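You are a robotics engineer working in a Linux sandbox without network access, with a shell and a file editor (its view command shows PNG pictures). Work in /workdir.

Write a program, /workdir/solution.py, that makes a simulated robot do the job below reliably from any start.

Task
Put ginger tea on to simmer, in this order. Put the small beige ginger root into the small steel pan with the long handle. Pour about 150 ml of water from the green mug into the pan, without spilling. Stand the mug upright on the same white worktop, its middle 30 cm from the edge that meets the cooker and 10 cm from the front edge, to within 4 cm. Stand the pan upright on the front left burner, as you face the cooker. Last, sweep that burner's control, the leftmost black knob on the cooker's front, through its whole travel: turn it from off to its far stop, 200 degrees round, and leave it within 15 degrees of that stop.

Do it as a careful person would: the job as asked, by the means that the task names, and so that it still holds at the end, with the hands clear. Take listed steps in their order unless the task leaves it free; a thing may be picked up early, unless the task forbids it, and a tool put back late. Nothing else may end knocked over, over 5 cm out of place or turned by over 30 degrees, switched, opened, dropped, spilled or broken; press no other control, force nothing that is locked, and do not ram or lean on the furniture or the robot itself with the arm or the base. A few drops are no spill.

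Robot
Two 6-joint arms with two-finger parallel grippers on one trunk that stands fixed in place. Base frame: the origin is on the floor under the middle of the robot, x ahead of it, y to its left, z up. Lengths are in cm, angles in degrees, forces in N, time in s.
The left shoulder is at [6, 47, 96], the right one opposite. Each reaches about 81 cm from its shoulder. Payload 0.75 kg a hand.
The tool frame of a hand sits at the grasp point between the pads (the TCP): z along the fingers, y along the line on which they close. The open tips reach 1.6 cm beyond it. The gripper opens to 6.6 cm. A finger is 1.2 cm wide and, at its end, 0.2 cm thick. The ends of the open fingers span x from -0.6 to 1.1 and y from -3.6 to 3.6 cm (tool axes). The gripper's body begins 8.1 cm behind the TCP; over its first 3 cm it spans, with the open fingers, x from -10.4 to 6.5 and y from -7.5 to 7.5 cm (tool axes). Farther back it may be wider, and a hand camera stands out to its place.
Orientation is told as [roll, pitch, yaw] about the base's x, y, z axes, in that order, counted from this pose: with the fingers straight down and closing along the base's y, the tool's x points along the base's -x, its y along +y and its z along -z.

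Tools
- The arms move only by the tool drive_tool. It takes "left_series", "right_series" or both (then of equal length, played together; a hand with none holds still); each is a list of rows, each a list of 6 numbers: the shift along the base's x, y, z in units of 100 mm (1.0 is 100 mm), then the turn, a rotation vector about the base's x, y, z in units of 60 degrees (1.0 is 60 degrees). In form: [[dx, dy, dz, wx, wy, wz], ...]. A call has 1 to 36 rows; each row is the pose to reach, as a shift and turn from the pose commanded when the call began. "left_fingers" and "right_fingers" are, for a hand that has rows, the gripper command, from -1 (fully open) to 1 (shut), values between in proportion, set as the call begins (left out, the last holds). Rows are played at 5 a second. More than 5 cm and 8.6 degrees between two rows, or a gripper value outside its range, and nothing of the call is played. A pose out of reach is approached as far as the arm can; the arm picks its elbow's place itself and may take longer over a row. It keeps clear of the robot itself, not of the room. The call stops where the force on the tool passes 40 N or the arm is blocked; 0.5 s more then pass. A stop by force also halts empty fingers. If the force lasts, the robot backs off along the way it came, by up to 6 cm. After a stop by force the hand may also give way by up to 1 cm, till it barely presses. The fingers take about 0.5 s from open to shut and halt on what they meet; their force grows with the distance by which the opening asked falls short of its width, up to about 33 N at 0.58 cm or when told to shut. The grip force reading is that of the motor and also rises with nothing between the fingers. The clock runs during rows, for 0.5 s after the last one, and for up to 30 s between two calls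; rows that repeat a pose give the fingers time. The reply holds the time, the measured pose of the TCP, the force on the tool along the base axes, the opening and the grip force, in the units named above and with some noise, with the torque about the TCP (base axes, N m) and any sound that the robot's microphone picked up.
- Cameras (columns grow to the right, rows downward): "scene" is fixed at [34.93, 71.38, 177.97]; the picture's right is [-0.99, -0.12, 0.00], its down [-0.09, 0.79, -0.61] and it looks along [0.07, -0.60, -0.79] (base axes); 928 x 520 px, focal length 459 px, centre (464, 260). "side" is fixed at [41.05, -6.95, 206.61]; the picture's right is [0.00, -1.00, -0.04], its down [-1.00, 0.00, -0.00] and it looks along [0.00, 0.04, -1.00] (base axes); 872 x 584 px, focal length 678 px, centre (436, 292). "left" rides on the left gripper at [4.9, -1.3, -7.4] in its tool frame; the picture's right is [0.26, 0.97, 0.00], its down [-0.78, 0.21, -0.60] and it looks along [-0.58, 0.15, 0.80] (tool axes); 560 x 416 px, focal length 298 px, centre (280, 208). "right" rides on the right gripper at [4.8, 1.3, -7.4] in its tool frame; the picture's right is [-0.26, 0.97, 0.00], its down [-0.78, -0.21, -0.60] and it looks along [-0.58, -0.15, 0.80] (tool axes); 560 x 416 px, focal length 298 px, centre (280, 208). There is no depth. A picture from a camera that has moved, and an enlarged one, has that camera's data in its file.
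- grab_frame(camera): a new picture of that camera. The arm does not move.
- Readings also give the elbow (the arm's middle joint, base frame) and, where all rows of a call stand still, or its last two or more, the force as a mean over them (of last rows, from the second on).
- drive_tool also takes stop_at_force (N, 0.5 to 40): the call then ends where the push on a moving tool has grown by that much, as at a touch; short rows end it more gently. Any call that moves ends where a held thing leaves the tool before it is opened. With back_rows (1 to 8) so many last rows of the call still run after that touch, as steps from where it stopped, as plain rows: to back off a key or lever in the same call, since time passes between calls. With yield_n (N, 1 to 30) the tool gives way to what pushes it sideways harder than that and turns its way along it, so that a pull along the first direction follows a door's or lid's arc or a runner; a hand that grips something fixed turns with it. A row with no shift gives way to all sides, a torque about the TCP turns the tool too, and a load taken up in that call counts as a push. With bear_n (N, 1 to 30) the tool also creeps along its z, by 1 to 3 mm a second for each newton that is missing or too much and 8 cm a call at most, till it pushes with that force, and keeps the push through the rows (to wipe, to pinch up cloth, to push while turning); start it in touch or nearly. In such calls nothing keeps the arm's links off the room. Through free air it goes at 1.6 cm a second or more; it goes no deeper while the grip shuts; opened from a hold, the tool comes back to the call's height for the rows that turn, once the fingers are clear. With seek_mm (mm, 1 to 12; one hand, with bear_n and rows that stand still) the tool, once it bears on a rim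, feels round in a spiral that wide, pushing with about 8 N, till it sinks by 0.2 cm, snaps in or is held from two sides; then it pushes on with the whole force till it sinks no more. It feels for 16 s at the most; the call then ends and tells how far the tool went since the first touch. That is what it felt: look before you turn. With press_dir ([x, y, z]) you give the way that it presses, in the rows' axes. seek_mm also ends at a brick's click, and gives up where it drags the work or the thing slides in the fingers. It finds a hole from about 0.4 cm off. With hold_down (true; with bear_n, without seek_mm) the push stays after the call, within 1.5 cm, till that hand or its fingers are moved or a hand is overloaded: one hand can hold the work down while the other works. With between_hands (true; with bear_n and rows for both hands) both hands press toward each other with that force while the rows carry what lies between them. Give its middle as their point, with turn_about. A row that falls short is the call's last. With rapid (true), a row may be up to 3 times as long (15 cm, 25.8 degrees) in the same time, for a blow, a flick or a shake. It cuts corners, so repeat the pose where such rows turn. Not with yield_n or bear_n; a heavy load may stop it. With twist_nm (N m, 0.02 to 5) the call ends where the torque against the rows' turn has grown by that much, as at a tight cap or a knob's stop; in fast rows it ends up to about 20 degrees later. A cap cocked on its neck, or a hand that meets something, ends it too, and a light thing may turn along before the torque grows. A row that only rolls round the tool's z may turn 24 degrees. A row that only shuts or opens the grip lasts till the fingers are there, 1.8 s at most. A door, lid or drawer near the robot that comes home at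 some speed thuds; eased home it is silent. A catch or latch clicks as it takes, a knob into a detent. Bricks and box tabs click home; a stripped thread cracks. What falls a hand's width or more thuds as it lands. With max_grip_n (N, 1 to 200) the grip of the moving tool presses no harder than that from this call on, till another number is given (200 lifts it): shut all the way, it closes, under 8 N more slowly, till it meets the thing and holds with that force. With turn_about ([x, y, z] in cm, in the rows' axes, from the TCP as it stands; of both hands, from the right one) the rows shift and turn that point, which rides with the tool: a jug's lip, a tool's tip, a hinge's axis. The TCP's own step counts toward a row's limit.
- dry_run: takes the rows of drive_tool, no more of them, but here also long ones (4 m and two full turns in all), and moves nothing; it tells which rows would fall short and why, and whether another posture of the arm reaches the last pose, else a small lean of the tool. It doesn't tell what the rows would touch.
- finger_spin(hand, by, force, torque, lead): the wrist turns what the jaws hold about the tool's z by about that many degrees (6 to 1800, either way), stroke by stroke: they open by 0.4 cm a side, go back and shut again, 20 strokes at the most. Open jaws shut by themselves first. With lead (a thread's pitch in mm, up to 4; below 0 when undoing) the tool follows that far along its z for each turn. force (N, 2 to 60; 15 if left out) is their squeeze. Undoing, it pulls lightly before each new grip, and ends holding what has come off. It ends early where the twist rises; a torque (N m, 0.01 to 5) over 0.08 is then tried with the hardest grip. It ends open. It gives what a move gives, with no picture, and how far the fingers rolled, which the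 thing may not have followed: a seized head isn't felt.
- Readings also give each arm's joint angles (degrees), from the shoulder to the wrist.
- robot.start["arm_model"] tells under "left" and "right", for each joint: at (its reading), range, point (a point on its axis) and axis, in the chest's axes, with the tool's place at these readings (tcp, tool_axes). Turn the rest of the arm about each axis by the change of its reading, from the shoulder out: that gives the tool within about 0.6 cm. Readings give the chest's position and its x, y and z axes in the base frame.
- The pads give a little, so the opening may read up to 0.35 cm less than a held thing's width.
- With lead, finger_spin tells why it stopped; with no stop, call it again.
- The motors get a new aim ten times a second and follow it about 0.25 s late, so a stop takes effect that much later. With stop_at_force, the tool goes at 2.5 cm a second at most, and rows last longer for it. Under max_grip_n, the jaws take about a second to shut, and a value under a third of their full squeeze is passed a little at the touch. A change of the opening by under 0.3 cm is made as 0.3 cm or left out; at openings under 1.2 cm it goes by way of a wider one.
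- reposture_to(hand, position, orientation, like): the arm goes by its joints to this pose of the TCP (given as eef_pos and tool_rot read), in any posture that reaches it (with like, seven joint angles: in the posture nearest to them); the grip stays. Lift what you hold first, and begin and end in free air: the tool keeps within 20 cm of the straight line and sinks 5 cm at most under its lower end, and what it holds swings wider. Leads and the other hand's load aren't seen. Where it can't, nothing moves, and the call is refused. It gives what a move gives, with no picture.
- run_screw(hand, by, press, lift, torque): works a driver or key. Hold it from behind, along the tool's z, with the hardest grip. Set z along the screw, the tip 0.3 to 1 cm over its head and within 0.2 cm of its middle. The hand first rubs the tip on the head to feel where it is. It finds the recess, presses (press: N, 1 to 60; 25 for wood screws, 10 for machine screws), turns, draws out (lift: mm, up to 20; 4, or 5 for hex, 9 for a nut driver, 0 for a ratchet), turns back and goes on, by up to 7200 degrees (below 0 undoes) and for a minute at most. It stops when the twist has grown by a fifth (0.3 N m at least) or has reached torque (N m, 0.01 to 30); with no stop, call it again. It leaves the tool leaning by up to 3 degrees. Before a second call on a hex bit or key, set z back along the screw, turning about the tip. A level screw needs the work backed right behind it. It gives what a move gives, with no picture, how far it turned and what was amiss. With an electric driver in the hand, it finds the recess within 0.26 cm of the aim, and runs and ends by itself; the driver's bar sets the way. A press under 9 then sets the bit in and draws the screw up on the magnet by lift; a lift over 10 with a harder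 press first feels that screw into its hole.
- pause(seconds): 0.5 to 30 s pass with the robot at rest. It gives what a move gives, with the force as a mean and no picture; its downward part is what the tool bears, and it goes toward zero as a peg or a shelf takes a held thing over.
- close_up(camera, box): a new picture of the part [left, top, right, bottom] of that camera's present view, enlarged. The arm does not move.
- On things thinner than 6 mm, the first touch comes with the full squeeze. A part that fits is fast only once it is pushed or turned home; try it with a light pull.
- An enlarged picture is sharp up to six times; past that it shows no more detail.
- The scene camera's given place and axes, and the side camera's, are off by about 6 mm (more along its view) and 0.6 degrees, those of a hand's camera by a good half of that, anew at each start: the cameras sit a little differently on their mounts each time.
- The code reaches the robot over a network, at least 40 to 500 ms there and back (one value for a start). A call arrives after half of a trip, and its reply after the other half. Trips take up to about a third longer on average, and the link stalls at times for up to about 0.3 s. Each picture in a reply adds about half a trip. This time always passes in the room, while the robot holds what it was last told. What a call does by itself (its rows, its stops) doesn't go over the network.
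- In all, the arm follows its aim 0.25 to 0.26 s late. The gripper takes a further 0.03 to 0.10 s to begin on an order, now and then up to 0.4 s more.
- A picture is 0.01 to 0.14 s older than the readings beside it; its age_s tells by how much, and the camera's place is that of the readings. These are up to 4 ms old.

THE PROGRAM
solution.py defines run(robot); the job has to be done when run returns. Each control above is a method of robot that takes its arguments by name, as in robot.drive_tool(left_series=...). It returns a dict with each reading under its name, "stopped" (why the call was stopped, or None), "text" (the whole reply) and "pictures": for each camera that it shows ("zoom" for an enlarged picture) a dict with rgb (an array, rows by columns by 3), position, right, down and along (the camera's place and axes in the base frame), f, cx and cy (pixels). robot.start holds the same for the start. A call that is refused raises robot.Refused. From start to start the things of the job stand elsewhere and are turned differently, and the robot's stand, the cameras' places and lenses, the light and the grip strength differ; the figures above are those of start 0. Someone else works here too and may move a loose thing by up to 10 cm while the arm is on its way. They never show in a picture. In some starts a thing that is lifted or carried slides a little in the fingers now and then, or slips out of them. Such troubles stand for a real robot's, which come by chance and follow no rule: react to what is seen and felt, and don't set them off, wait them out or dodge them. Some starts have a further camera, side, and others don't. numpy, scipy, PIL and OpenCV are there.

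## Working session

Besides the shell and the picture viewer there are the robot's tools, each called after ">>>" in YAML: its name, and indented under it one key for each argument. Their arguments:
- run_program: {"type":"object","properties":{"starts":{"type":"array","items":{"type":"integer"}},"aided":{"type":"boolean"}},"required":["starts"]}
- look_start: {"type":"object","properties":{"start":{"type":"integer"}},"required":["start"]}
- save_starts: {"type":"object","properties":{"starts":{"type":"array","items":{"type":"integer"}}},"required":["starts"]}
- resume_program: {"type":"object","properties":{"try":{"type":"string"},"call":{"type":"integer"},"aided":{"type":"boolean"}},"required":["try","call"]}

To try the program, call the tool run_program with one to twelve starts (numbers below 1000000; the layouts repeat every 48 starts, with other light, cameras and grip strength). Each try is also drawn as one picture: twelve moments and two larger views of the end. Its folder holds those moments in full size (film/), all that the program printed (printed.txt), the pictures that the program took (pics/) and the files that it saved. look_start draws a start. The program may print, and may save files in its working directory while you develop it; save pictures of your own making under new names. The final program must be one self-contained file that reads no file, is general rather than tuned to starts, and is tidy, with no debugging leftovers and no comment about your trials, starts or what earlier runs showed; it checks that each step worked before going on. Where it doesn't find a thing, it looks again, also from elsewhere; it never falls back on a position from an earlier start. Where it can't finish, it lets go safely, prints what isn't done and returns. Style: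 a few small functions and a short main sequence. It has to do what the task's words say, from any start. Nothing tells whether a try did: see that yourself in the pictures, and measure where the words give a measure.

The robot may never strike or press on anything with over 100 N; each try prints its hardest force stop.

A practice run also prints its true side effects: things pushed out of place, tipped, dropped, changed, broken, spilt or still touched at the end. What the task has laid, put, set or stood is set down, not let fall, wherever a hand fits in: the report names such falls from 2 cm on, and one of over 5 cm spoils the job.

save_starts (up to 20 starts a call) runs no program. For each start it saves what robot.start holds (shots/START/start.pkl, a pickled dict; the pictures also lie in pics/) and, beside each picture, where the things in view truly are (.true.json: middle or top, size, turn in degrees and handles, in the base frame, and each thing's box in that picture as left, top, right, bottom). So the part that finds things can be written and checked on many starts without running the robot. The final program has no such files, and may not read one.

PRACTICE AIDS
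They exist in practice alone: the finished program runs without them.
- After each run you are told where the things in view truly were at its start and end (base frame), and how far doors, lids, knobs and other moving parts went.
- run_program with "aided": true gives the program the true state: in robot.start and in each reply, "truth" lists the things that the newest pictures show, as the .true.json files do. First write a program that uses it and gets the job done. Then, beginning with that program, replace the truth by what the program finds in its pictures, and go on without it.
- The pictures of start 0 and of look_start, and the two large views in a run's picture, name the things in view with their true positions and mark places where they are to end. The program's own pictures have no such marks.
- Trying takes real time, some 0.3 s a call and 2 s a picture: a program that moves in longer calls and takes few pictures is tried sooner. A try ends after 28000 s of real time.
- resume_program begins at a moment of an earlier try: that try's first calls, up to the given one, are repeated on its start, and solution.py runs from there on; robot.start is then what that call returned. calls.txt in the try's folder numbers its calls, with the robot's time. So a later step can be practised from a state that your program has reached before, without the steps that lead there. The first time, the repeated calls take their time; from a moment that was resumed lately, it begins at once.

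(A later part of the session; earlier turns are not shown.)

```bash
cd /workdir; cat src/h_mug.py src/k_knob.py src/z_main.py dev/x.py; cat dev/t6.py dev/pv.py dev/sub.py
```

```text
# ---------------------------------------------------------------- the water

def water_depth(view, mug):
    """How far below the rim the bluish waterline shows on the mug's far wall, and how plainly."""
    red, _, blue = np.moveaxis(np.log(view.rgb + 5), -1, 0)
    depths = np.arange(0.8, MUG_DEPTH + 0.5, 0.025)
    rim = mug[:3] + MUG_HEIGHT * Z + MUG_BORE * heading(bearing(mug[:3] - view.eye) + np.linspace(-85, 85, 41))

    def strongest_step(lean):
        tint = sample(2 * blue - 3 * red, view.project(rim + depths[:, None, None] * (lean - Z))).mean(1)
        step = ndimage.gaussian_filter1d(tint, 3, order=1, mode="nearest") * 7.5
        return depths[step.argmax()], step.max() * np.exp(-0.5 * (norm(lean) / 0.12) ** 2)
    return max(map(strongest_step, grid((0.085, 0.085, 0), 0.01)), key=lambda found: found[1])


def tilt_holding(volume):
    """The tilt at which the mug just holds so many ml."""
    return np.interp(volume, (0, 154, 207, 260, 342), (80, 54, 45, 31, 0))


def measure_water(kitchen):
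    """How many ml the mug holds; None if no waterline shows."""
    hand = kitchen.left
    for distance, dip in ((14, 86), (17, 78), (11, 86)):
        mug, view = kitchen.look_down(hand, MUG, 2.5 * X + 7 * Z, distance, dip)
        zoomed = hand.close_up(view, mug[:3] + 7 * Z, 5)
        mug, score = fit([view, zoomed], mug_model, mug, [1, 1, 1, 5, 0, 0], 0.3)
        depth, plain = water_depth(zoomed, mug)
        print('water', mug[:4], round(score, 2), 'depth', round(depth, 2), round(plain, 2), 'ml', round((MUG_DEPTH - depth) * np.pi * MUG_BORE ** 2))  #dbg
        if plain > np.interp(depth, (5, 7.5), (0.25, 0.1)):
            return (MUG_DEPTH - depth) * np.pi * MUG_BORE ** 2
    return None


def mug_grip(mug, back):
    """One finger goes through the ear, rolled to its slant, so that the mug stays hooked if the grip slackens."""
    axes = axes_of(mug) @ turn(17 * Y) @ aim(98, 23)
    return placed(np.array([7.05, 0, 4.85]), mug) + (2.4 - back) * axes[:, 2], axes


def hooked(axes):
    """How the mug sits in the hand when it has these axes there: the ear's bend is between the fingers."""
    return -axes @ [7.0, 0, 5.5], axes


def take_mug(kitchen):
    hand, mug = kitchen.left, kitchen.poses["mug"]
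    hand.travel(*mug_grip(mug, 10))
    for back, reach in ((6, 2.4), (2.8, 1)):
        view = hand.look()
        spots = [mug, *candidates(view, mug_model, mug, grid([reach] * 3, 0.3), [0], 0.3, 3)]
        mug, score = best_fit(view, mug_model, spots, [2, 2, 2, 0.5, 0.5, 0.5], 0.6)
        print('near', mug, round(score, 2), turn_of(hand.skew))  #dbg
        if score < 0.3:
            raise Setback("the mug isn't before the fingers")
        hand.move(*mug_grip(mug, back), speed=5, within=0.25, left_fingers=0.12)
    kitchen.poses["mug"] = mug
    hand.move(*mug_grip(mug, 0), speed=3, left_fingers=0.35)
    hand.grasp(MUG, mug, 200)
    hand.hold = hooked(HOOKED_AXES)
    hand.move(hand.place + 4 * Z, speed=4, within=1.5)


def pouring_pose(hand, pan, tilt, rise=0.0):
    """The mug leans to the left, with its lowest edge over the pan as well as its lip: water runs down to it."""
    course = bearing(pan[:3] - SHOULDERS[hand.side]) - 12
    ahead, left = heading(course), heading(course + 90)
    lean = turn(-ahead * tilt)
    aside = MUG_HEIGHT / 2 * np.sin(np.radians(max(tilt, 30))) + 0.6
    edge = pan[:3] - aside * left - 0.4 * rise * ahead + (PAN_HEIGHT + 0.6 + rise) * Z
    return hand.bringing(edge - MUG_RADIUS * lean @ left, lean @ turn(Z * (course + 246)))


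def check_pan(kitchen, view):
    stands = kitchen.poses["pan"]
    handle, score = fit([view.without_cooker(kitchen.corner)], pan_handle, stands, [2, 2, 0, 0, 0, 0])
    print('handle', round(norm(handle[:2] - stands[:2]), 1), round(score, 2), end=' ')  #dbg
    if score < 0.2 or norm(handle[:2] - stands[:2]) > 2:
        raise Setback("the pan has been moved")


def watch_mug(kitchen, pan):
    """The right hand's camera tells how the mug leans in the left hand. Gives the pan's place for that arm."""
    hand, stands = kitchen.left, kitchen.poses["pan"]
    shift = np.r_[stands[:3] - pan[:3], 0, 0, 0]
    view = kitchen.right.look(level=False)
    check_pan(kitchen, view)
    view = kitchen.right.close_up(view, placed(5 * Z, hand.held_pose() + shift), 11)
    spots = [search(view, mug_body, hand.held_pose(turn(slip)) + shift, grid((3, 3, 3), 0.5), [0], 0.5)
             for slip in (0 * Y, 10 * Y, 20 * Y, -10 * Y, 10 * Z, -10 * Z)]
    mug, _ = best_fit(view, mug_body, spots, [2, 2, 2, 0, 12, 12], 0.8)
    mug, score = fit([view], mug_body, mug, [2, 2, 2, 0, 12, 12], 0.5)
    if score < 0.3:
        raise Setback("the mug doesn't show in the hand")
    hand.hold = hooked(turn(swing_between(HOOKED_AXES[:, 2], hand.axes.T @ axes_of(mug)[:, 2])) @ HOOKED_AXES)
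    middles = placed(4.75 * Z, hand.held_pose()), placed(4.75 * Z, mug)
    new = stands + np.r_[middles[0] - middles[1], 0, 0, 0]  #dbg
    print('watch', round(score, 2), 'tilt', round(norm(mug[4:]), 1), 'slid', turn_of(hand.hold[1] @ HOOKED_AXES.T).round(), 'pan', (new[:3] - pan[:3]).round(1), true_tilt(hand, MUG), *(true_error(hand, np.r_[mug[:3], hand.held_pose()[3:]], stands) or ()))  #dbg
    return stands + np.r_[middles[0] - middles[1], 0, 0, 0]


def tip_mug(hand, pan, goal, step, rise=lambda tilt: 0):
    """Tilts the mug over the pan, `step` degrees a row."""
    for _ in range(3):
        tilt = norm(hand.held_pose()[4:])
        tilts = np.linspace(tilt, goal, int(abs(goal - tilt) / step) + 2)[1:]
        first, *rest = (pouring_pose(hand, pan, t, rise(t)) for t in (*tilts, goal))
        hand.play(between((hand.place, hand.axes), first, 1, 4) + rest)
        if abs(norm(hand.held_pose()[4:]) - goal) < 4:
            return
    raise Setback("the mug can't be tilted")


def pour(kitchen, volume):
    hand, pan = kitchen.left, kitchen.poses["pan"]
    ready, last = tilt_holding(volume) - 9, tilt_holding(kitchen.water_to_keep) - 1
    place, axes = pouring_pose(hand, pan, 20, rise=4.5)
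    hand.move(np.r_[hand.place[:2], place[2] - 2], speed=6)
    hand.move(place, axes, speed=9, within=1.5)
    show(hand)  #dbg
    for rise in (2, 0.3):
        pan = watch_mug(kitchen, pan)
        hand.move(*pouring_pose(hand, pan, ready, rise), speed=6, within=0.6)
    for goal in ((ready + last) / 2, last - 5, last):
        pan = watch_mug(kitchen, pan)
        tip_mug(hand, pan, goal, 1.0)
    hand.call("pause", seconds=2)
    show(hand); watch_mug(kitchen, pan); print('aimed', round(last, 1))  #dbg
    tip_mug(hand, pan, 20, 3.8, lambda tilt: min(4, max(last - tilt, 0) / 8))
    watch_mug(kitchen, pan)


def stand_mug(kitchen, goal):
    """The tool comes down as it took the mug, which lands on its edge and is rolled upright as the grip eases."""
    hand = kitchen.left
    stand = np.r_[goal[:2] - 0.9 * heading(EAR_COURSE)[:2], kitchen.poses["mug"][2], EAR_COURSE, 0, 0]
    place, axes = hand.taken_at
    place = np.r_[placed(7 * X, stand)[:2], place[2]]
    axes = turn(Z * (EAR_COURSE - bearing(axes @ HOOKED_AXES[:, 0]))) @ axes
    hanging = pose_of(place + axes @ hand.hold[0], axes @ hand.hold[1])
    shift = np.r_[stand[:2] - hanging[:2], max(stand[2] - placed(MUG.cloud, hanging)[:, 2].min() - 0.6, 0)]
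    hand.set_down(place + shift, axes)
    show(hand); print(shift, true_tilt(hand, MUG))  #dbg
    hand.move(place, axes, speed=2, left_fingers=0.45)
    print('rolled', hand.place - place, true_tilt(hand, MUG))  #dbg
    kitchen.poses["mug"] = stand
    hand.let_go(-7 * hand.axes[:, 2])


def add_water(kitchen):
    goal = kitchen.corner + [10, 30, 0]
    for _ in range(4):
        volume = measure_water(kitchen)
        if kitchen.water_to_keep is None:
            if volume is None:
                raise Setback("no water shows in the mug")
            kitchen.water_to_keep = volume - 150
        short = volume is not None and volume > kitchen.water_to_keep + 30
        if not short and norm(kitchen.poses["mug"][:2] - goal[:2]) < 2.8:
            print('poured', kitchen.water_to_keep + 150 - (volume or 0))  #dbg
            kitchen.right.park()
            return kitchen.left.park()
        if short:
            kitchen.overlook_pan()
        take_mug(kitchen)
        if short:
            pour(kitchen, volume)
        stand_mug(kitchen, goal)
    raise Setback("the mug isn't emptied enough or isn't in its place")


# ---------------------------------------------------------------- the knob

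def knob_grip(pivot, swing, back=0.0):
    """The tool's pose on the knob's base, swung about the knob's axis. It dips, to clear the robot's stand."""
    around = turn(-X * swing)
    return pivot + around @ [-2.35 - back, 0, 0.3], around @ aim(0, 47)


def read_knob(hand, pivot, swing, reach):
    """Where the knob near this place stands and how far it is turned."""
    for back, look_swing in ((2.4, swing), (3.6, swing + 12), (5, 10)):
        hand.move(*knob_grip(pivot, look_swing, back), within=0.5, **{f"{hand.side}_fingers": -0.8})
        view = hand.look()
        spots = candidates(view, dial_model, np.r_[pivot, 0, 0, -90], grid([reach] * 3, (0.7, 0.3, 0.3)), [0], 0.3, 3)
        dial, score = best_fit(view, dial_model, spots, [2, 2, 2, 0, 0, 0], 0.5)
        mark = search(view, mark_model, dial, grid((0, 0.16, 0.16), 0.05), range(-60, 300, 4), 0.08)
        mark, plain = fit([view], mark_model, mark, [0, 0.5, 0.5, 15, 0, 0], 0.12)
        print('knob', dial[:3] - pivot, round(score, 2), 'angle', round(mark[3], 1), round(plain, 2), true_knob(hand))  #dbg
        if min(score, plain) > 0.4:
            return dial[:3], mark[3]
    raise Setback("the knob doesn't show")


def stroke_range(side, pivot):
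    """The swings about the knob's axis in which the wrist keeps away from the shoulder and from its stops."""
    def easy(swing):
        poses = [knob_grip(pivot, swing, back) for back in (0, 3.4)]
        return all(norm(span_of(side, *pose)) > 15 and 0 < postures(side, *pose)[0][6] < 160 for pose in poses)
    first = next(filter(easy, range(-25, 10, 5)), 10)
    return first, max(35, first + 40)


def stroke_knob(hand, pivot, start, swing):
    """Turns the knob by its round base, with a grip so light that it slips at the stop."""
    hand.move(*knob_grip(pivot, start, 1.3), speed=4, within=0.3)
    hand.move(*knob_grip(pivot, start), speed=3)
    hand.touch(X, 3, 5)
    print('at', turn(X * start) @ (hand.place - pivot), hand.reading('wrist_force'))  #dbg
    hand.fingers(0, rows=8, max_grip_n=14)
    place, axes = hand.place, hand.axes
    swings = [*np.linspace(0, swing, int(swing / 4) + 2)[1:], swing]
    hand.play([(pivot + turn(-X * a) @ (place - pivot), turn(-X * a) @ axes) for a in swings])
    print('turned', round(swing), hand.opening, turn(X * (start + swing)) @ (hand.place - pivot), hand.reading('wrist_force'))  #dbg
    hand.fingers(6.0, rows=4)
    hand.move(hand.place - 3 * X, speed=8)


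def turn_knob(kitchen):
    hand = kitchen.right
    pivot = kitchen.corner + [-2.8, -14, -6]
    first, last = stroke_range(hand.side, pivot)
    hand.travel(*knob_grip(pivot, max(first, 0), 4.5))
    pivot, _ = read_knob(hand, pivot - 1.5 * X, max(first, 0), 3.5)
    aimed_at = 0
    for _ in range(14):
        pivot, angle = read_knob(hand, pivot, first, 1.5)
        if aimed_at > KNOB_TRAVEL + 8 and angle > KNOB_TRAVEL - 6:
            return hand.move(hand.place + 15 * Z)
        swing = np.clip(KNOB_TRAVEL + 12 - angle, 10, last - first)
        stroke_knob(hand, pivot, first, swing)
        aimed_at = angle + swing
    raise Setback("the knob hasn't come to its far stop")


# ---------------------------------------------------------------- the job

def attempt(robot, kitchen, step, things):
    """Tries a step a few times. After a setback the hands withdraw and these things are sought anew."""
    for number in range(4):
        try:
            if number and things:
                kitchen.locate(*things)
            step(kitchen)
            return True
        except (Setback, robot.Refused) as trouble:
            print(f"Setback: {trouble}")
            clear_hands(robot, kitchen)
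    return False


def clear_hands(robot, kitchen):
    for hand in (kitchen.left, kitchen.right):
        for _ in range(3):
            try:
                hand.withdraw()
                break
            except (Setback, robot.Refused) as trouble:
                print(f"Setback: {trouble}")


def run(robot):
    START.update(robot.start)  #dbg
    kitchen = Kitchen(robot)
    steps = [("finding the things", Kitchen.survey, ()),
             ("the ginger into the pan", put_ginger, (MUG, PAN)),
             ("the water into the pan and the mug to its place", add_water, (MUG, PAN)),
             ("the pan onto the burner", put_pan, ()),
             ("the knob to its far stop", turn_knob, ())]
    while steps and attempt(robot, kitchen, *steps[0][1:]):
        steps.pop(0)
    clear_hands(robot, kitchen)
    print("Not done: " + "; ".join(step[0] for step in steps) if steps else "Done.")


# ---- development aids
import pickle
from PIL import Image
np.set_printoptions(precision=2, suppress=True, linewidth=200)
def hands(robot):
    readings = dict(robot.start)
    return Hand(robot, "left", readings), Hand(robot, "right", readings)
def show(h, tag=''):
    L = h.readings; s = h.side
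    print(tag, 't', L['t'], s[0], h.place, np.array(L[s+'_tool_rot']), 'F', np.round(L[s+'_wrist_force']), 'w', h.opening, L[s+'_gripper_force'], 'q', np.round(L[s+'_joint angles']), L.get('stopped') or '')
def keep(h, pic, name):
    pickle.dump({'pic': pic, 'state': {k: v for k, v in h.readings.items() if k not in ('pictures', 'arm_model')}, 'skew': h.skew}, open(name+'.pkl', 'wb'))
    Image.fromarray(np.asarray(pic['rgb'])).save(name+'.png')
def snap(h, name, level=True):
    v = h.look(level); keep(h, h.readings['pictures'][h.side], name); return v
def zoom(h, cam, P, r, name=None):
    v = View(START['pictures'][cam]); u, w = v.project(np.asarray(P, float)); s = r*v.scale(np.asarray(P, float))
    box = [max(0, u-s), max(0, w-s), min(v.size[0], u+s), min(v.size[1], w+s)]
    p = h.call('close_up', camera=cam, box=[int(round(b)) for b in box])['pictures']['zoom']
    if name: keep(h, p, name)
    return View(p)
def truth(h, name):
    for t in h.readings.get('truth') or []:
        if t['name'] == name: return t
def brief(t): return t and {k: v for k, v in t.items() if k not in ('name', 'size', 'box', 'moves', 'axis', 'shut_open')}
def true_corner(h): k = truth(h, 'front left ring')['top']; return np.array([k[0]-15.5, k[1]+17.5, 91.4])
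def true_mug(h):
    t = truth(h, 'mug'); return np.r_[np.array(t['centre'][:2])-1.9*heading(t['yaw'])[:2], t['foot_top_z'][0], t['yaw'], 0, 0]
def true_pan(h):
    t = truth(h, 'milk pan'); return np.r_[np.array(t['handles'][0][:2])-16.0*heading(t['yaw'])[:2], t['foot_top_z'][0], t['yaw'], 0, 0]
START = {}
_call = Hand.call
COUNT = [0]
def _logged(self, control, **arguments):
    reply = _call(self, control, **arguments); COUNT[0] += 1
    for cam, pic in reply.get('pictures', {}).items():
        state = {k: v for k, v in self.readings.items() if k not in ('pictures', 'arm_model', 'text')}
        pickle.dump({'pic': pic, 'state': state, 'skew': self.skew, 'cam': cam}, open(f'p{COUNT[0]:03d}.pkl', 'wb'))
    return reply
Hand.call = _logged
def true_knob(h):
    t = truth(h, 'front left knob'); return t and ('true', t['now'])
def true_tilt(h, thing):
    if 'truth' not in h.readings: return ''
    zoom(h, 'scene', h.place+4*h.axes[:, 2], 17); t = truth(h, {'pan': 'milk pan', 'ginger': 'ginger root'}.get(thing.name, thing.name))
    return t and ('true', t['tilt'], t['foot_top_z'][0])
def true_edge(h, course):
    t = truth(h, 'mug'); p = truth(h, 'milk pan')
    if not (t and p): return None
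    a = turn(-heading(course)*t['tilt']) @ turn(Z*(course+180))
    return turn(-Z*course) @ (np.array(t['centre'])-a@[1.9, MUG_RADIUS, 4.75]-true_pan(h)[:3])

def true_error(h, mug, pan):
    t = truth(h, 'mug'); p = truth(h, 'milk pan')
    if not (t and p): return None
    c = bearing(pan[:3]-SHOULDERS['left'])-12; a = axes_of(mug)
    low = mug[:3]+MUG_RADIUS*a@unit(-a[2]*[1, 1, 0])
    return 'err', (turn(-Z*c) @ (mug[:3]+a@[1.9, 0, 4.75]-pan[:3]-np.array(t['centre'])+true_pan(h)[:3])).round(1), 'edge', (turn(-Z*c) @ (low-pan[:3])).round(1)
import builtins
def print(*a, **k):
    with open('log.txt', 'a') as f: builtins.print(*a, **k, file=f)
    if a and isinstance(a[0], str) and a[0].split()[:1] and a[0].split()[0] in ('Setback:', 'Done.', 'Not', 'STOP', 'poured'): builtins.print(*a, **k)
from pv import *
import sys, re
ims=[]; run=None
for a in sys.argv[1:]:
    if not re.fullmatch(r'\d+(-\d+)?',a): run=a; continue
    lo,hi=int(a.split('-')[0]),int(a.split('-')[-1])
    for n in range(lo,hi+1):
        try: d=pk(run,n)
        except FileNotFoundError: continue
        im=(255*(np.asarray(d['pic']['rgb'])/255)**.7).astype(np.uint8)
        im=im[::-1,::-1].copy() if im.shape[:2]==(416,560) else cv2.resize(im,None,fx=416/im.shape[0],fy=416/im.shape[0],interpolation=cv2.INTER_AREA)
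        if im.shape[1]>560: k=(im.shape[1]-560)//2; im=im[:,k:k+560].copy()
        cv2.putText(im,run[4:]+' %d'%n,(4,16),0,.6,(255,255,0),2); ims.append(im)
paste(ims,'/workdir/dev/a.png',1700)
import sys; sys.path.insert(0,'/workdir/dev')
from common import *
import common
for f in sorted(glob.glob('/workdir/src/[a-y]_*.py')): exec(compile(open(f).read(),f,'exec'))
def draw(view,model,pose,im=None,col=(255,0,255),k=1,gamma=1):
    if im is None: im=cv2.resize((255*(view.rgb/255)**gamma).astype(np.uint8),None,fx=k,fy=k,interpolation=cv2.INTER_CUBIC)
    for e in placed_edges(view,model,pose):
        px=view.project(e.points)
        for p,s in zip(px,e.seen&view.shows(px)):
            if s: cv2.circle(im,tuple(np.round((p*k-0.5)*16).astype(int)),24,col,-1,cv2.LINE_AA,4)
    return im
def crop(im,view,P,r,k=1,size=None):
    u,v=view.project(np.asarray(P,float))*k; s=int(r*view.scale(np.asarray(P,float))*k)
    out=cv2.getRectSubPix(im,(2*s,2*s),(float(u),float(v)))
    return cv2.resize(out,(size,size),interpolation=cv2.INTER_AREA) if size else out
def handview(d,h,doubt=3.0):
    v=View(d['pic']); p,R=tool(d,h); v.hide_fingers(p,R,d['state'][h+'_grip_width'])
    E=squaring_turn(v,doubt); v.rotate(E,p); return v,E,p,R
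def truemug(t): return np.r_[np.array(t['centre'][:2])-1.9*az(t['yaw'])[:2],t['foot_top_z'][0],t['yaw'],0,0]
def truepan(t): return np.r_[np.array(t['handles'][0][:2])-16.0*az(t['yaw'])[:2],t['foot_top_z'][0],t['yaw'],0,0]
def pk(run,n):
    d=pickle.load(open(sorted(glob.glob(f'/workdir/runs/{run}*'))[-1]+f'/p{n:03d}.pkl','rb')); return d
def hv(d,h,skew=None,level=True):
    v=View(d['pic']); p,R=tool(d,h); v.hide_fingers(p,R,d['state'][h+'_grip_width'])
    sk=d['skew'] if skew is None else skew
    E=R@sk@R.T
    if level: E=squaring_turn(v,3.0)
    v.rotate(E,p); return v,R.T@E@R,p,R
def tr(d,name): return th(d['state']['truth'],name)
def sub(p,a,b):
    p='/workdir/'+p; s=open(p).read(); assert s.count(a)>=1,(p,a[:60]); open(p,'w').write(s.replace(a,b))
```

```bash
cd /workdir; ls runs/046_start27 runs/046_start27/film | head -120; for s in 17 29 22; do echo == $s; grep -n -B3 -A3 -E "STOP|Setback" runs/046_start$s/log.txt | cut -c1-200 | head -70; done
```

```text
runs/046_start27:
calls.txt
film
film.png
log.txt
p003.pkl
p004.pkl
p005.pkl
p006.pkl
p010.pkl
p014.pkl
p022.pkl
p033.pkl
p036.pkl
p037.pkl
p040.pkl
p044.pkl
p049.pkl
p058.pkl
p059.pkl
p061.pkl
p062.pkl
p065.pkl
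p066.pkl
p068.pkl
p069.pkl
p071.pkl
p072.pkl
p075.pkl
p076.pkl
p078.pkl
p079.pkl
p093.pkl
p094.pkl
p101.pkl
p104.pkl
p108.pkl
p130.pkl
p133.pkl
p136.pkl
p145.pkl
p148.pkl
p151.pkl
p172.pkl
p175.pkl
p178.pkl
p181.pkl
p195.pkl
p198.pkl
p201.pkl
p214.pkl
p217.pkl
p220.pkl
pics
printed.txt
solution.py

runs/046_start27/film:
00_0s.png
01_16s.png
02_34s.png
03_58s.png
04_81s.png
05_105s.png
06_127s.png
07_161s.png
08_205s.png
09_254s.png
10_301s.png
11_365s.png
== 17
37-at handle [-0.06  0.02  0.06] [-18.5 -15.4   0.6]
38-grip t 158.6 r [53.93  5.08 99.85] [ 65.    5.8 -36.1] F [-2. -4.  3.] w 2.26 28.9 q [44. 40.  0. 64. 44. 16. 48.] 
39-
40:STOP stopped in row 7 (right hand): the force on the tool passed its limit at 40
41:STOP stopped in row 7 (right hand): the force on the tool passed its limit at 40
42:Setback: the right arm is blocked
43-over [-0.04  0.    1.21] [-14.  -10.7   4.3]
44-further [0.1  0.08 0.25] [1.7 1.  7.2]
45-inspect pan [  59.85   14.63   91.55 -126.9 ] 0.57 [ 2.5   0.72 -5.38]
--
49-at handle [-0.01  0.01 -0.01] [-14.3  -9.9   5.3]
50-grip t 209.4 r [52.11  2.56 99.6 ] [ 65.1   5.4 -40.6] F [-6. -2.  2.] w 2.23 29.0 q [45. 33.  0. 76. 47.  8. 46.] 
51-
52:STOP stopped in row 8 (right hand): the force on the tool passed its limit at 40
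53:STOP stopped in row 6 (right hand): the force on the tool passed its limit at 40
54:Setback: the right arm is blocked
55-over [ 0.13 -0.06  1.84] [ 1.8 -0.1  4.6]
56-further [ 0.2  -0.03  0.54] [ 1.7 -1.1  6. ]
57-inspect pan [  60.18   14.29   91.47 -127.15] 0.52 [ 2.31  0.42 -5.71]
--
70-knob [ 2.08 -2.29 -1.33] 0.95 angle 0.7 0.95 None
71-knob [0.18 0.15 0.23] 0.96 angle 0.1 0.87 None
72-at [-1.78  0.09  0.4 ] [ -7.7 -12.2   6.2]
73:STOP stopped in row 15 (right hand): the force on the tool passed its limit at 4
74-turned 55 4.99 [-2.72 -0.26 -0.67] [-1.4  4.8 -1.1]
75-knob [ 0.12 -0.05  0.46] 0.95 angle 38.3 0.98 None
76-at [-2.39  0.46  0.74] [-11.4 -10.3  -0.8]
77-turned 55 4.44 [-3.21  0.3   0.34] [-20.9 -30.5   6.9]
78-knob [-0.26  0.09 -0.46] 0.95 angle 88.3 0.92 None
79-at [-2.16 -0.58  0.29] [-6.3 -9.4  4.6]
80:STOP stopped in row 10 (right hand): the held thing left the tool; the commanded
81-turned 55 3.74 [-2.82 -0.28 -0.3 ] [0.4 7.7 2.8]
82-knob [ 0.18 -0.08 -0.03] 0.96 angle 121.1 0.95 None
83-at [-1.83  0.05  0.36] [ -6.3 -10.6   5. ]
84:STOP stopped in row 15 (right hand): the force on the tool passed its limit at 4
85-turned 55 4.7 [-2.74 -0.25 -0.84] [-1.5  7.6 -5.3]
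86-knob [-0.05 -0.03 -0.05] 0.93 angle 161.7 0.96 None
87-at [-2.07 -0.29  0.21] [ -7.7 -11.3   5.1]
88:STOP stopped in row 3 (right hand): the held thing left the tool; the commanded 
89-turned 50 3.31 [-2.48  0.24 -0.42] [ 0.2 13.2 -6. ]
90-knob [0.06 0.03 0.15] 0.98 angle 164.4 0.96 None
91-at [-1.93  0.29  0.63] [-10.4 -10.5  -1.8]
== 29
3-near [37.62 11.11 91.63 96.91] 0.61 [-1.95  0.12 -0.58]
4-at ginger [-0.11  0.02 -0.02] [ 3.1 -3.6  6.7]
5-gripped [-0.18 -0.03 -0.26] 2.43
6:STOP stopped in row 6 (left hand): the held thing left the tool; the commanded p
7:Setback: the ginger isn't between the fingers
8-locate [('mug', array([ 45.33,  27.48,  91.4 , 151.65]), 0.44), ('pan', array([  61.88,   23.27,   91.4 , -125.26]), 0.64)]
9-inspect pan [  61.55   22.91   91.79 -125.26] 0.56 [-1.72 -1.33 -0.6 ]
10-ginger area 0.0
--
47-at handle [-0.04  0.05 -0.02] [-19.5 -22.5  -1.5]
48-grip t 220.1 r [53.43 10.97 98.71] [ 62.1  -1.9 -32.6] F [-10. -12.   2.] w 2.13 28.9 q [49. 52.  0. 40. 15. 26. 70.] 
49-
50:STOP stopped in row 6 (right hand): the force on the tool passed its limit at 40
51-lifted t 231.2 r [ 46.17   1.66 111.96] [ 70.5  -2.3 -32.5] F [15. 16. -5.] w 2.09 29.4 q [48. 18.  0. 80. 36. 14. 49.] 
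52-
53-over [-0.14  0.11  1.38] [-5.9  0.4  1.3]
--
58-knob [ 1.7  -0.58 -0.6 ] 0.98 angle -0.0 0.94 None
59-knob [0.17 0.28 0.47] 0.98 angle -0.1 0.98 None
60-at [-1.87  0.57  0.86] [ -9.4 -10.5   0. ]
61:STOP stopped in row 17 (right hand): the force on the tool passed its limit at 4
62-turned 60 4.41 [-2.39 -0.32  0.38] [-1.   8.3  4.8]
63-knob [-0.02 -0.04 -0.27] 0.9 angle 61.7 0.92 None
64-at [-1.9  -0.45  0.17] [-4.9 -9.1  4.1]
65-turned 60 3.72 [-2.38 -0.66 -0.52] [-13.  -26.2   7.1]
66-knob [0.01 0.07 0.15] 0.99 angle 124.8 0.96 None
67-at [-1.95  0.63  0.91] [ -9.9 -10.6   0.4]
68:STOP stopped in row 12 (right hand): the force on the tool passed its limit at 4
69-turned 60 3.69 [-2.26 -0.7  -0.13] [-1.7  7.6  3.6]
70-knob [ 0.04 -0.03  0.16] 0.98 angle 155.3 0.78 None
71-at [-1.87  0.43  0.72] [-10.4 -13.1  -1.1]
72:STOP stopped in row 16 (right hand): the force on the tool passed its limit at 4
73-turned 57 3.8 [-2.39 -0.6   0.1 ] [ 0.9 11.4  3.1]
74-knob [ 0.06  0.01 -0.  ] 0.95 angle 195.8 0.69 None
75-Done.
== 22
21- t 105.9 l [ 62.62   6.09 110.8 ] [-120.8  -46.1   43. ] F [-9.  3.  1.] w 0.58 33.3 q [ 25.  49.   0.  56. 128.  57. -85.] 
22-handle 0.2 0.72 watch 0.53 tilt 68.8 slid [-0. -3. -4.] pan [-0.1 -0.   0.2] 
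23-aimed 70.1
24:STOP stopped in row 7 (left hand): the force on the tool passed its limit at 40 
25:STOP stopped in row 7 (left hand): the force on the tool passed its limit at 40 
26:STOP stopped in row 9 (left hand): the force on the tool passed its limit at 40 
27:Setback: the mug can't be tilted
28-over [-0.1  -0.03  1.14] [-16.3   5.2  -2.2]
29-further [ 0.1  -0.13  0.36] [2.  0.3 4. ]
30-locate [('mug', array([ 50.33,  11.92,  91.4 , 168.35]), 0.44), ('pan', array([  66.01,    7.55,   91.4 , -125.13]), 0.63)]
```

```bash
cd /workdir/dev; python3 t6.py 046_start27 130 133 136 145 148 151 172 181 201
```

```text
(no output)
```

View /workdir/dev/a.png

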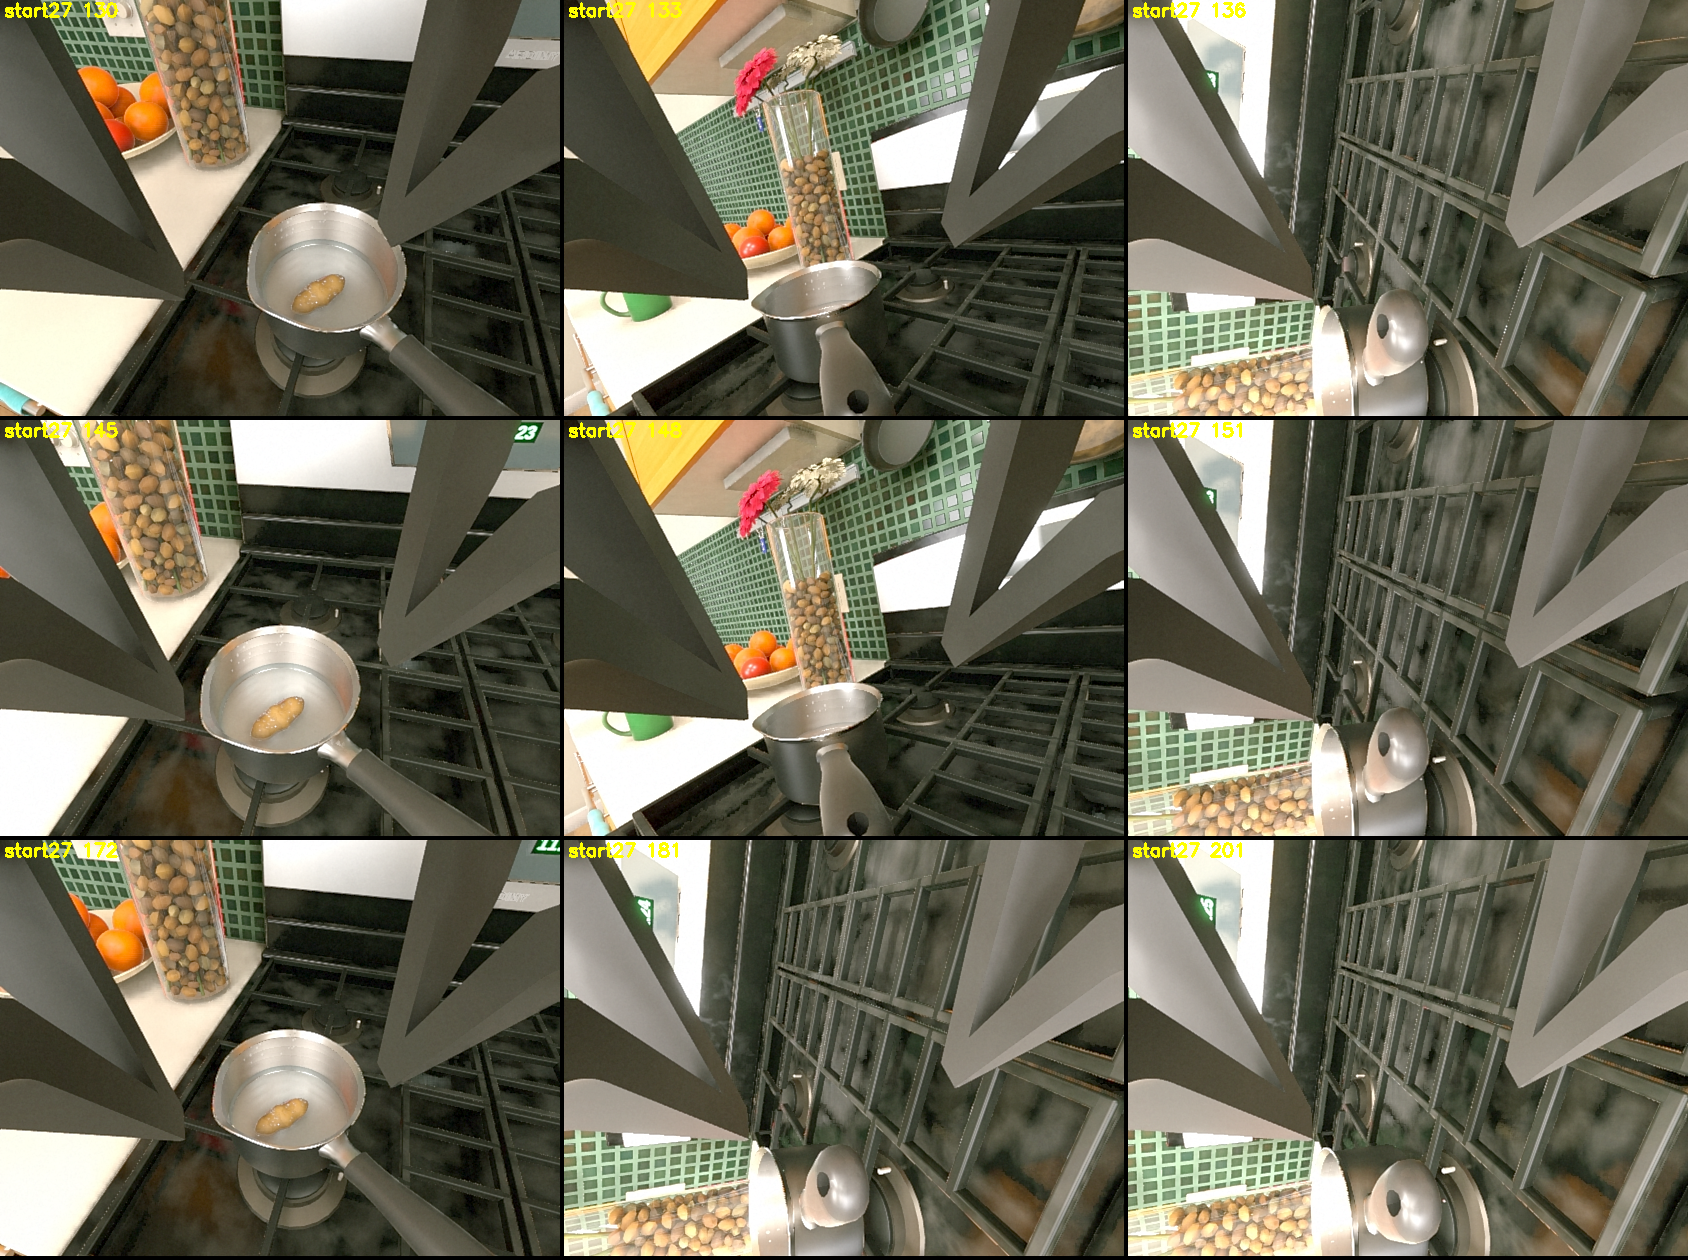

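View /workdir/runs/046_start27/film.png

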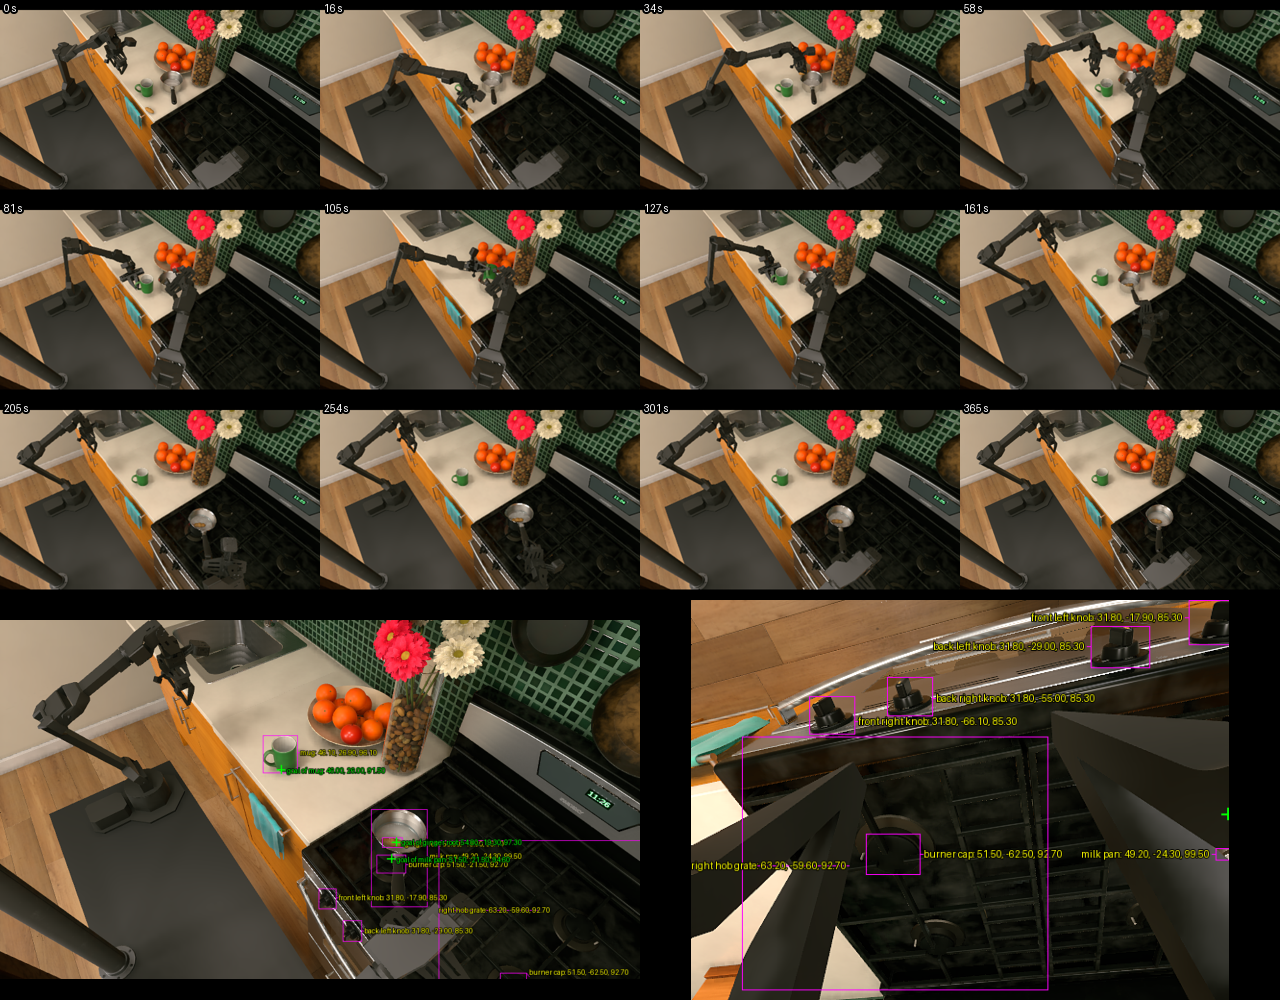

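```bash
cd /workdir; for d in runs/04[3-6]_start*; do echo $d $(grep -E "^(off burner)" $d/log.txt | head -1) $(grep -E "^handle \[" $d/log.txt | head -1) $(grep -E "^grip t" $d/log.txt | head -1 | cut -c1-70); done; sed -n 1,400p runs/046_start17/calls.txt | sed -n '108,135p' | cut -c1-220
```

```text
runs/043_start43
runs/044_start0 off burner [ 0.8 -0.03 1.07] handle [0.08 0.12] 0.58 watch 0.38 tilt 11.4 slid [-3. 7. 6.] pan [ 1.5 -1.2 -0.7] ('true', 13, 105.7) err [-0.8 -0.2 -0.5] edge [-3.6 -2.2 14.1] grip t 365.0 r [57.01 -4.77 99.89] [ 64.1 0.1 -35.1] F [-6. -8. 3.]
runs/044_start2
runs/044_start3 off burner [-0.68 1.1 -0.15] handle [0.14 0.2 ] 0.66 watch 0.36 tilt 14.4 slid [-1. 11. 1.] pan [ 0.4 -2.6 -0. ] ('true', 15, 104.9) err [-0.6 0.3 -0.3] edge [-3.3 -1.1 13.4] grip t 225.3 r [52.19 12.44 99.15] [ 62.4 -3.2 -29.2] F [5. 5. 5.] w
runs/044_start6 off burner [ 0.29 -0.29 0.05] handle [0.07 0.13] 0.72 watch 0.48 tilt 10.4 slid [-12. 13. 4.] pan [ 1.6 -1.2 1.5] ('true', 11, 103.1) err [-0.2 -0.1 -0.1] edge [-3.8 -2.1 11.7] grip t 299.5 r [ 47.16 -14.36 99.37] [ 63.4 2.9 -32. ] F [-6. -5.
runs/045_start2 off burner [-0.83 -0.75 0.33] handle [ 0.85 0.86 -0.29] 0.28 [-0.52 -0.54 -2.02] grip t 159.5 r [53.27 -9.15 98.66] [ 63. 2.2 -35.9] F [-4. -4. 6.]
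runs/045_start21 off burner [ 1.62 -1.74 0.49] handle [-0.2 0.57 -0.09] 0.34 [-0.53 -0.72 1.7 ] grip t 211.3 r [52.47 10.2 99.51] [ 63.7 -1.7 -33.4] F [-3. -4. 2.]
runs/045_start6 off burner [-0.67 -1.03 0.03] handle [0.2 0.66 0.39] 0.26 [-0.93 -3.04 -2.29] grip t 184.5 r [ 48.6 -14. 98.75] [ 63.1 3.4 -31. ] F [-6. -5.
runs/045_start8 off burner [0.63 0.04 0.83] handle [ 0.02 -0.05 -0.11] 0.28 [ 0.05 1.31 -1.03] grip t 164.6 r [57.39 -5.13 99.48] [ 64. 0.3 -37. ] F [-4. -3. 2.]
runs/046_start10 off burner [ 0.64 -0.63 0.83] handle [ 0.04 0.19 -0.17] 0.3 [ 0.05 -1.18 -0.47] grip t 156.4 r [46.4 6.65 99.89] [ 64. 0.7 -37.8] F [-6. -9. 2.]
runs/046_start17 off burner [-1.9 1.41 0.06] handle [ 1.36 -0.09 0.06] 0.24 [ 0.96 0.53 -6.78] grip t 158.6 r [53.93 5.08 99.85] [ 65. 5.8 -36.1] F [-2. -4. 3.]
runs/046_start22 off burner [-0.84 0.96 0.24] handle [ 0.67 -1.24 -0.55] 0.31 [ 0.52 1.43 -0.97] grip t 226.7 r [58.89 -5.44 99.4 ] [ 64.6 0.5 -37.2] F [-3. -0. 4.]
runs/046_start24 off burner [ 0.56 -0.43 0.29] handle [-0.58 -0.35 0.15] 0.39 [-0.86 -0.96 5.39] grip t 183.2 r [46.59 -3.78 99.13] [ 62.7 -4.4 -31.6] F [-1. -2. 3.]
runs/046_start27 off burner [ 2.61 -0.51 1. ] handle [-1.56 -0.52 -0.13] 0.58 [-2.25 1.29 3.89] grip t 173.1 r [51.22 -0.56 99.24] [ 61.3 -4.1 -25.8] F [-7. -5. 3.]
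runs/046_start29 off burner [-0.55 -1.39 0.21] handle [1.39 0.96 0.29] 0.26 [-1.46 -2.01 3.14] grip t 220.1 r [53.43 10.97 98.71] [ 62.1 -1.9 -32.6] F [-10. -12.
runs/046_start46 off burner [-0.22 0.63 0.31] handle [ 0.38 -0.36 -0.2 ] 0.27 [-0.35 0.32 1.41] grip t 191.3 r [ 53.1 -10.08 99.5 ] [ 63.8 -1.8 -34.6] F [-3. -3.
runs/046_start9 off burner [ 0.04 -0.32 0.09] handle [ 0.03 -0.91 -0.15] 0.3 [-0.72 -1.25 6.12] grip t 167.3 r [ 48.35 -14.28 98.78] [ 63.1 -4.8 -30.4] F [-6. -2.
108 149.8 s grab_frame
109 151.4 s drive_tool
110 152.4 s drive_tool
111 154.5 s drive_tool
112 156.1 s drive_tool
113 158.6 s drive_tool
114 160.6 s drive_tool
115 162.7 s drive_tool
116 164.5 s drive_tool
117 166.3 s drive_tool
118 167.7 s drive_tool
119 168.8 s drive_tool
120 169.8 s drive_tool
121 170.7 s drive_tool
122 173.5 s drive_tool
123 174.8 s drive_tool
124 176.0 s drive_tool
125 177.5 s drive_tool
126 179.1 s drive_tool
127 181.2 s drive_tool
128 182.4 s drive_tool
129 183.7 s drive_tool
130 186.2 s reposture_to
131 187.1 s drive_tool
132 188.9 s reposture_to
133 189.9 s drive_tool
134 189.9 s grab_frame
135 192.3 s reposture_togrep: runs/043_start43/log.txt: No such file or directory
grep: runs/043_start43/log.txt: No such file or directory
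grep: runs/043_start43/log.txt: No such file or directory
```

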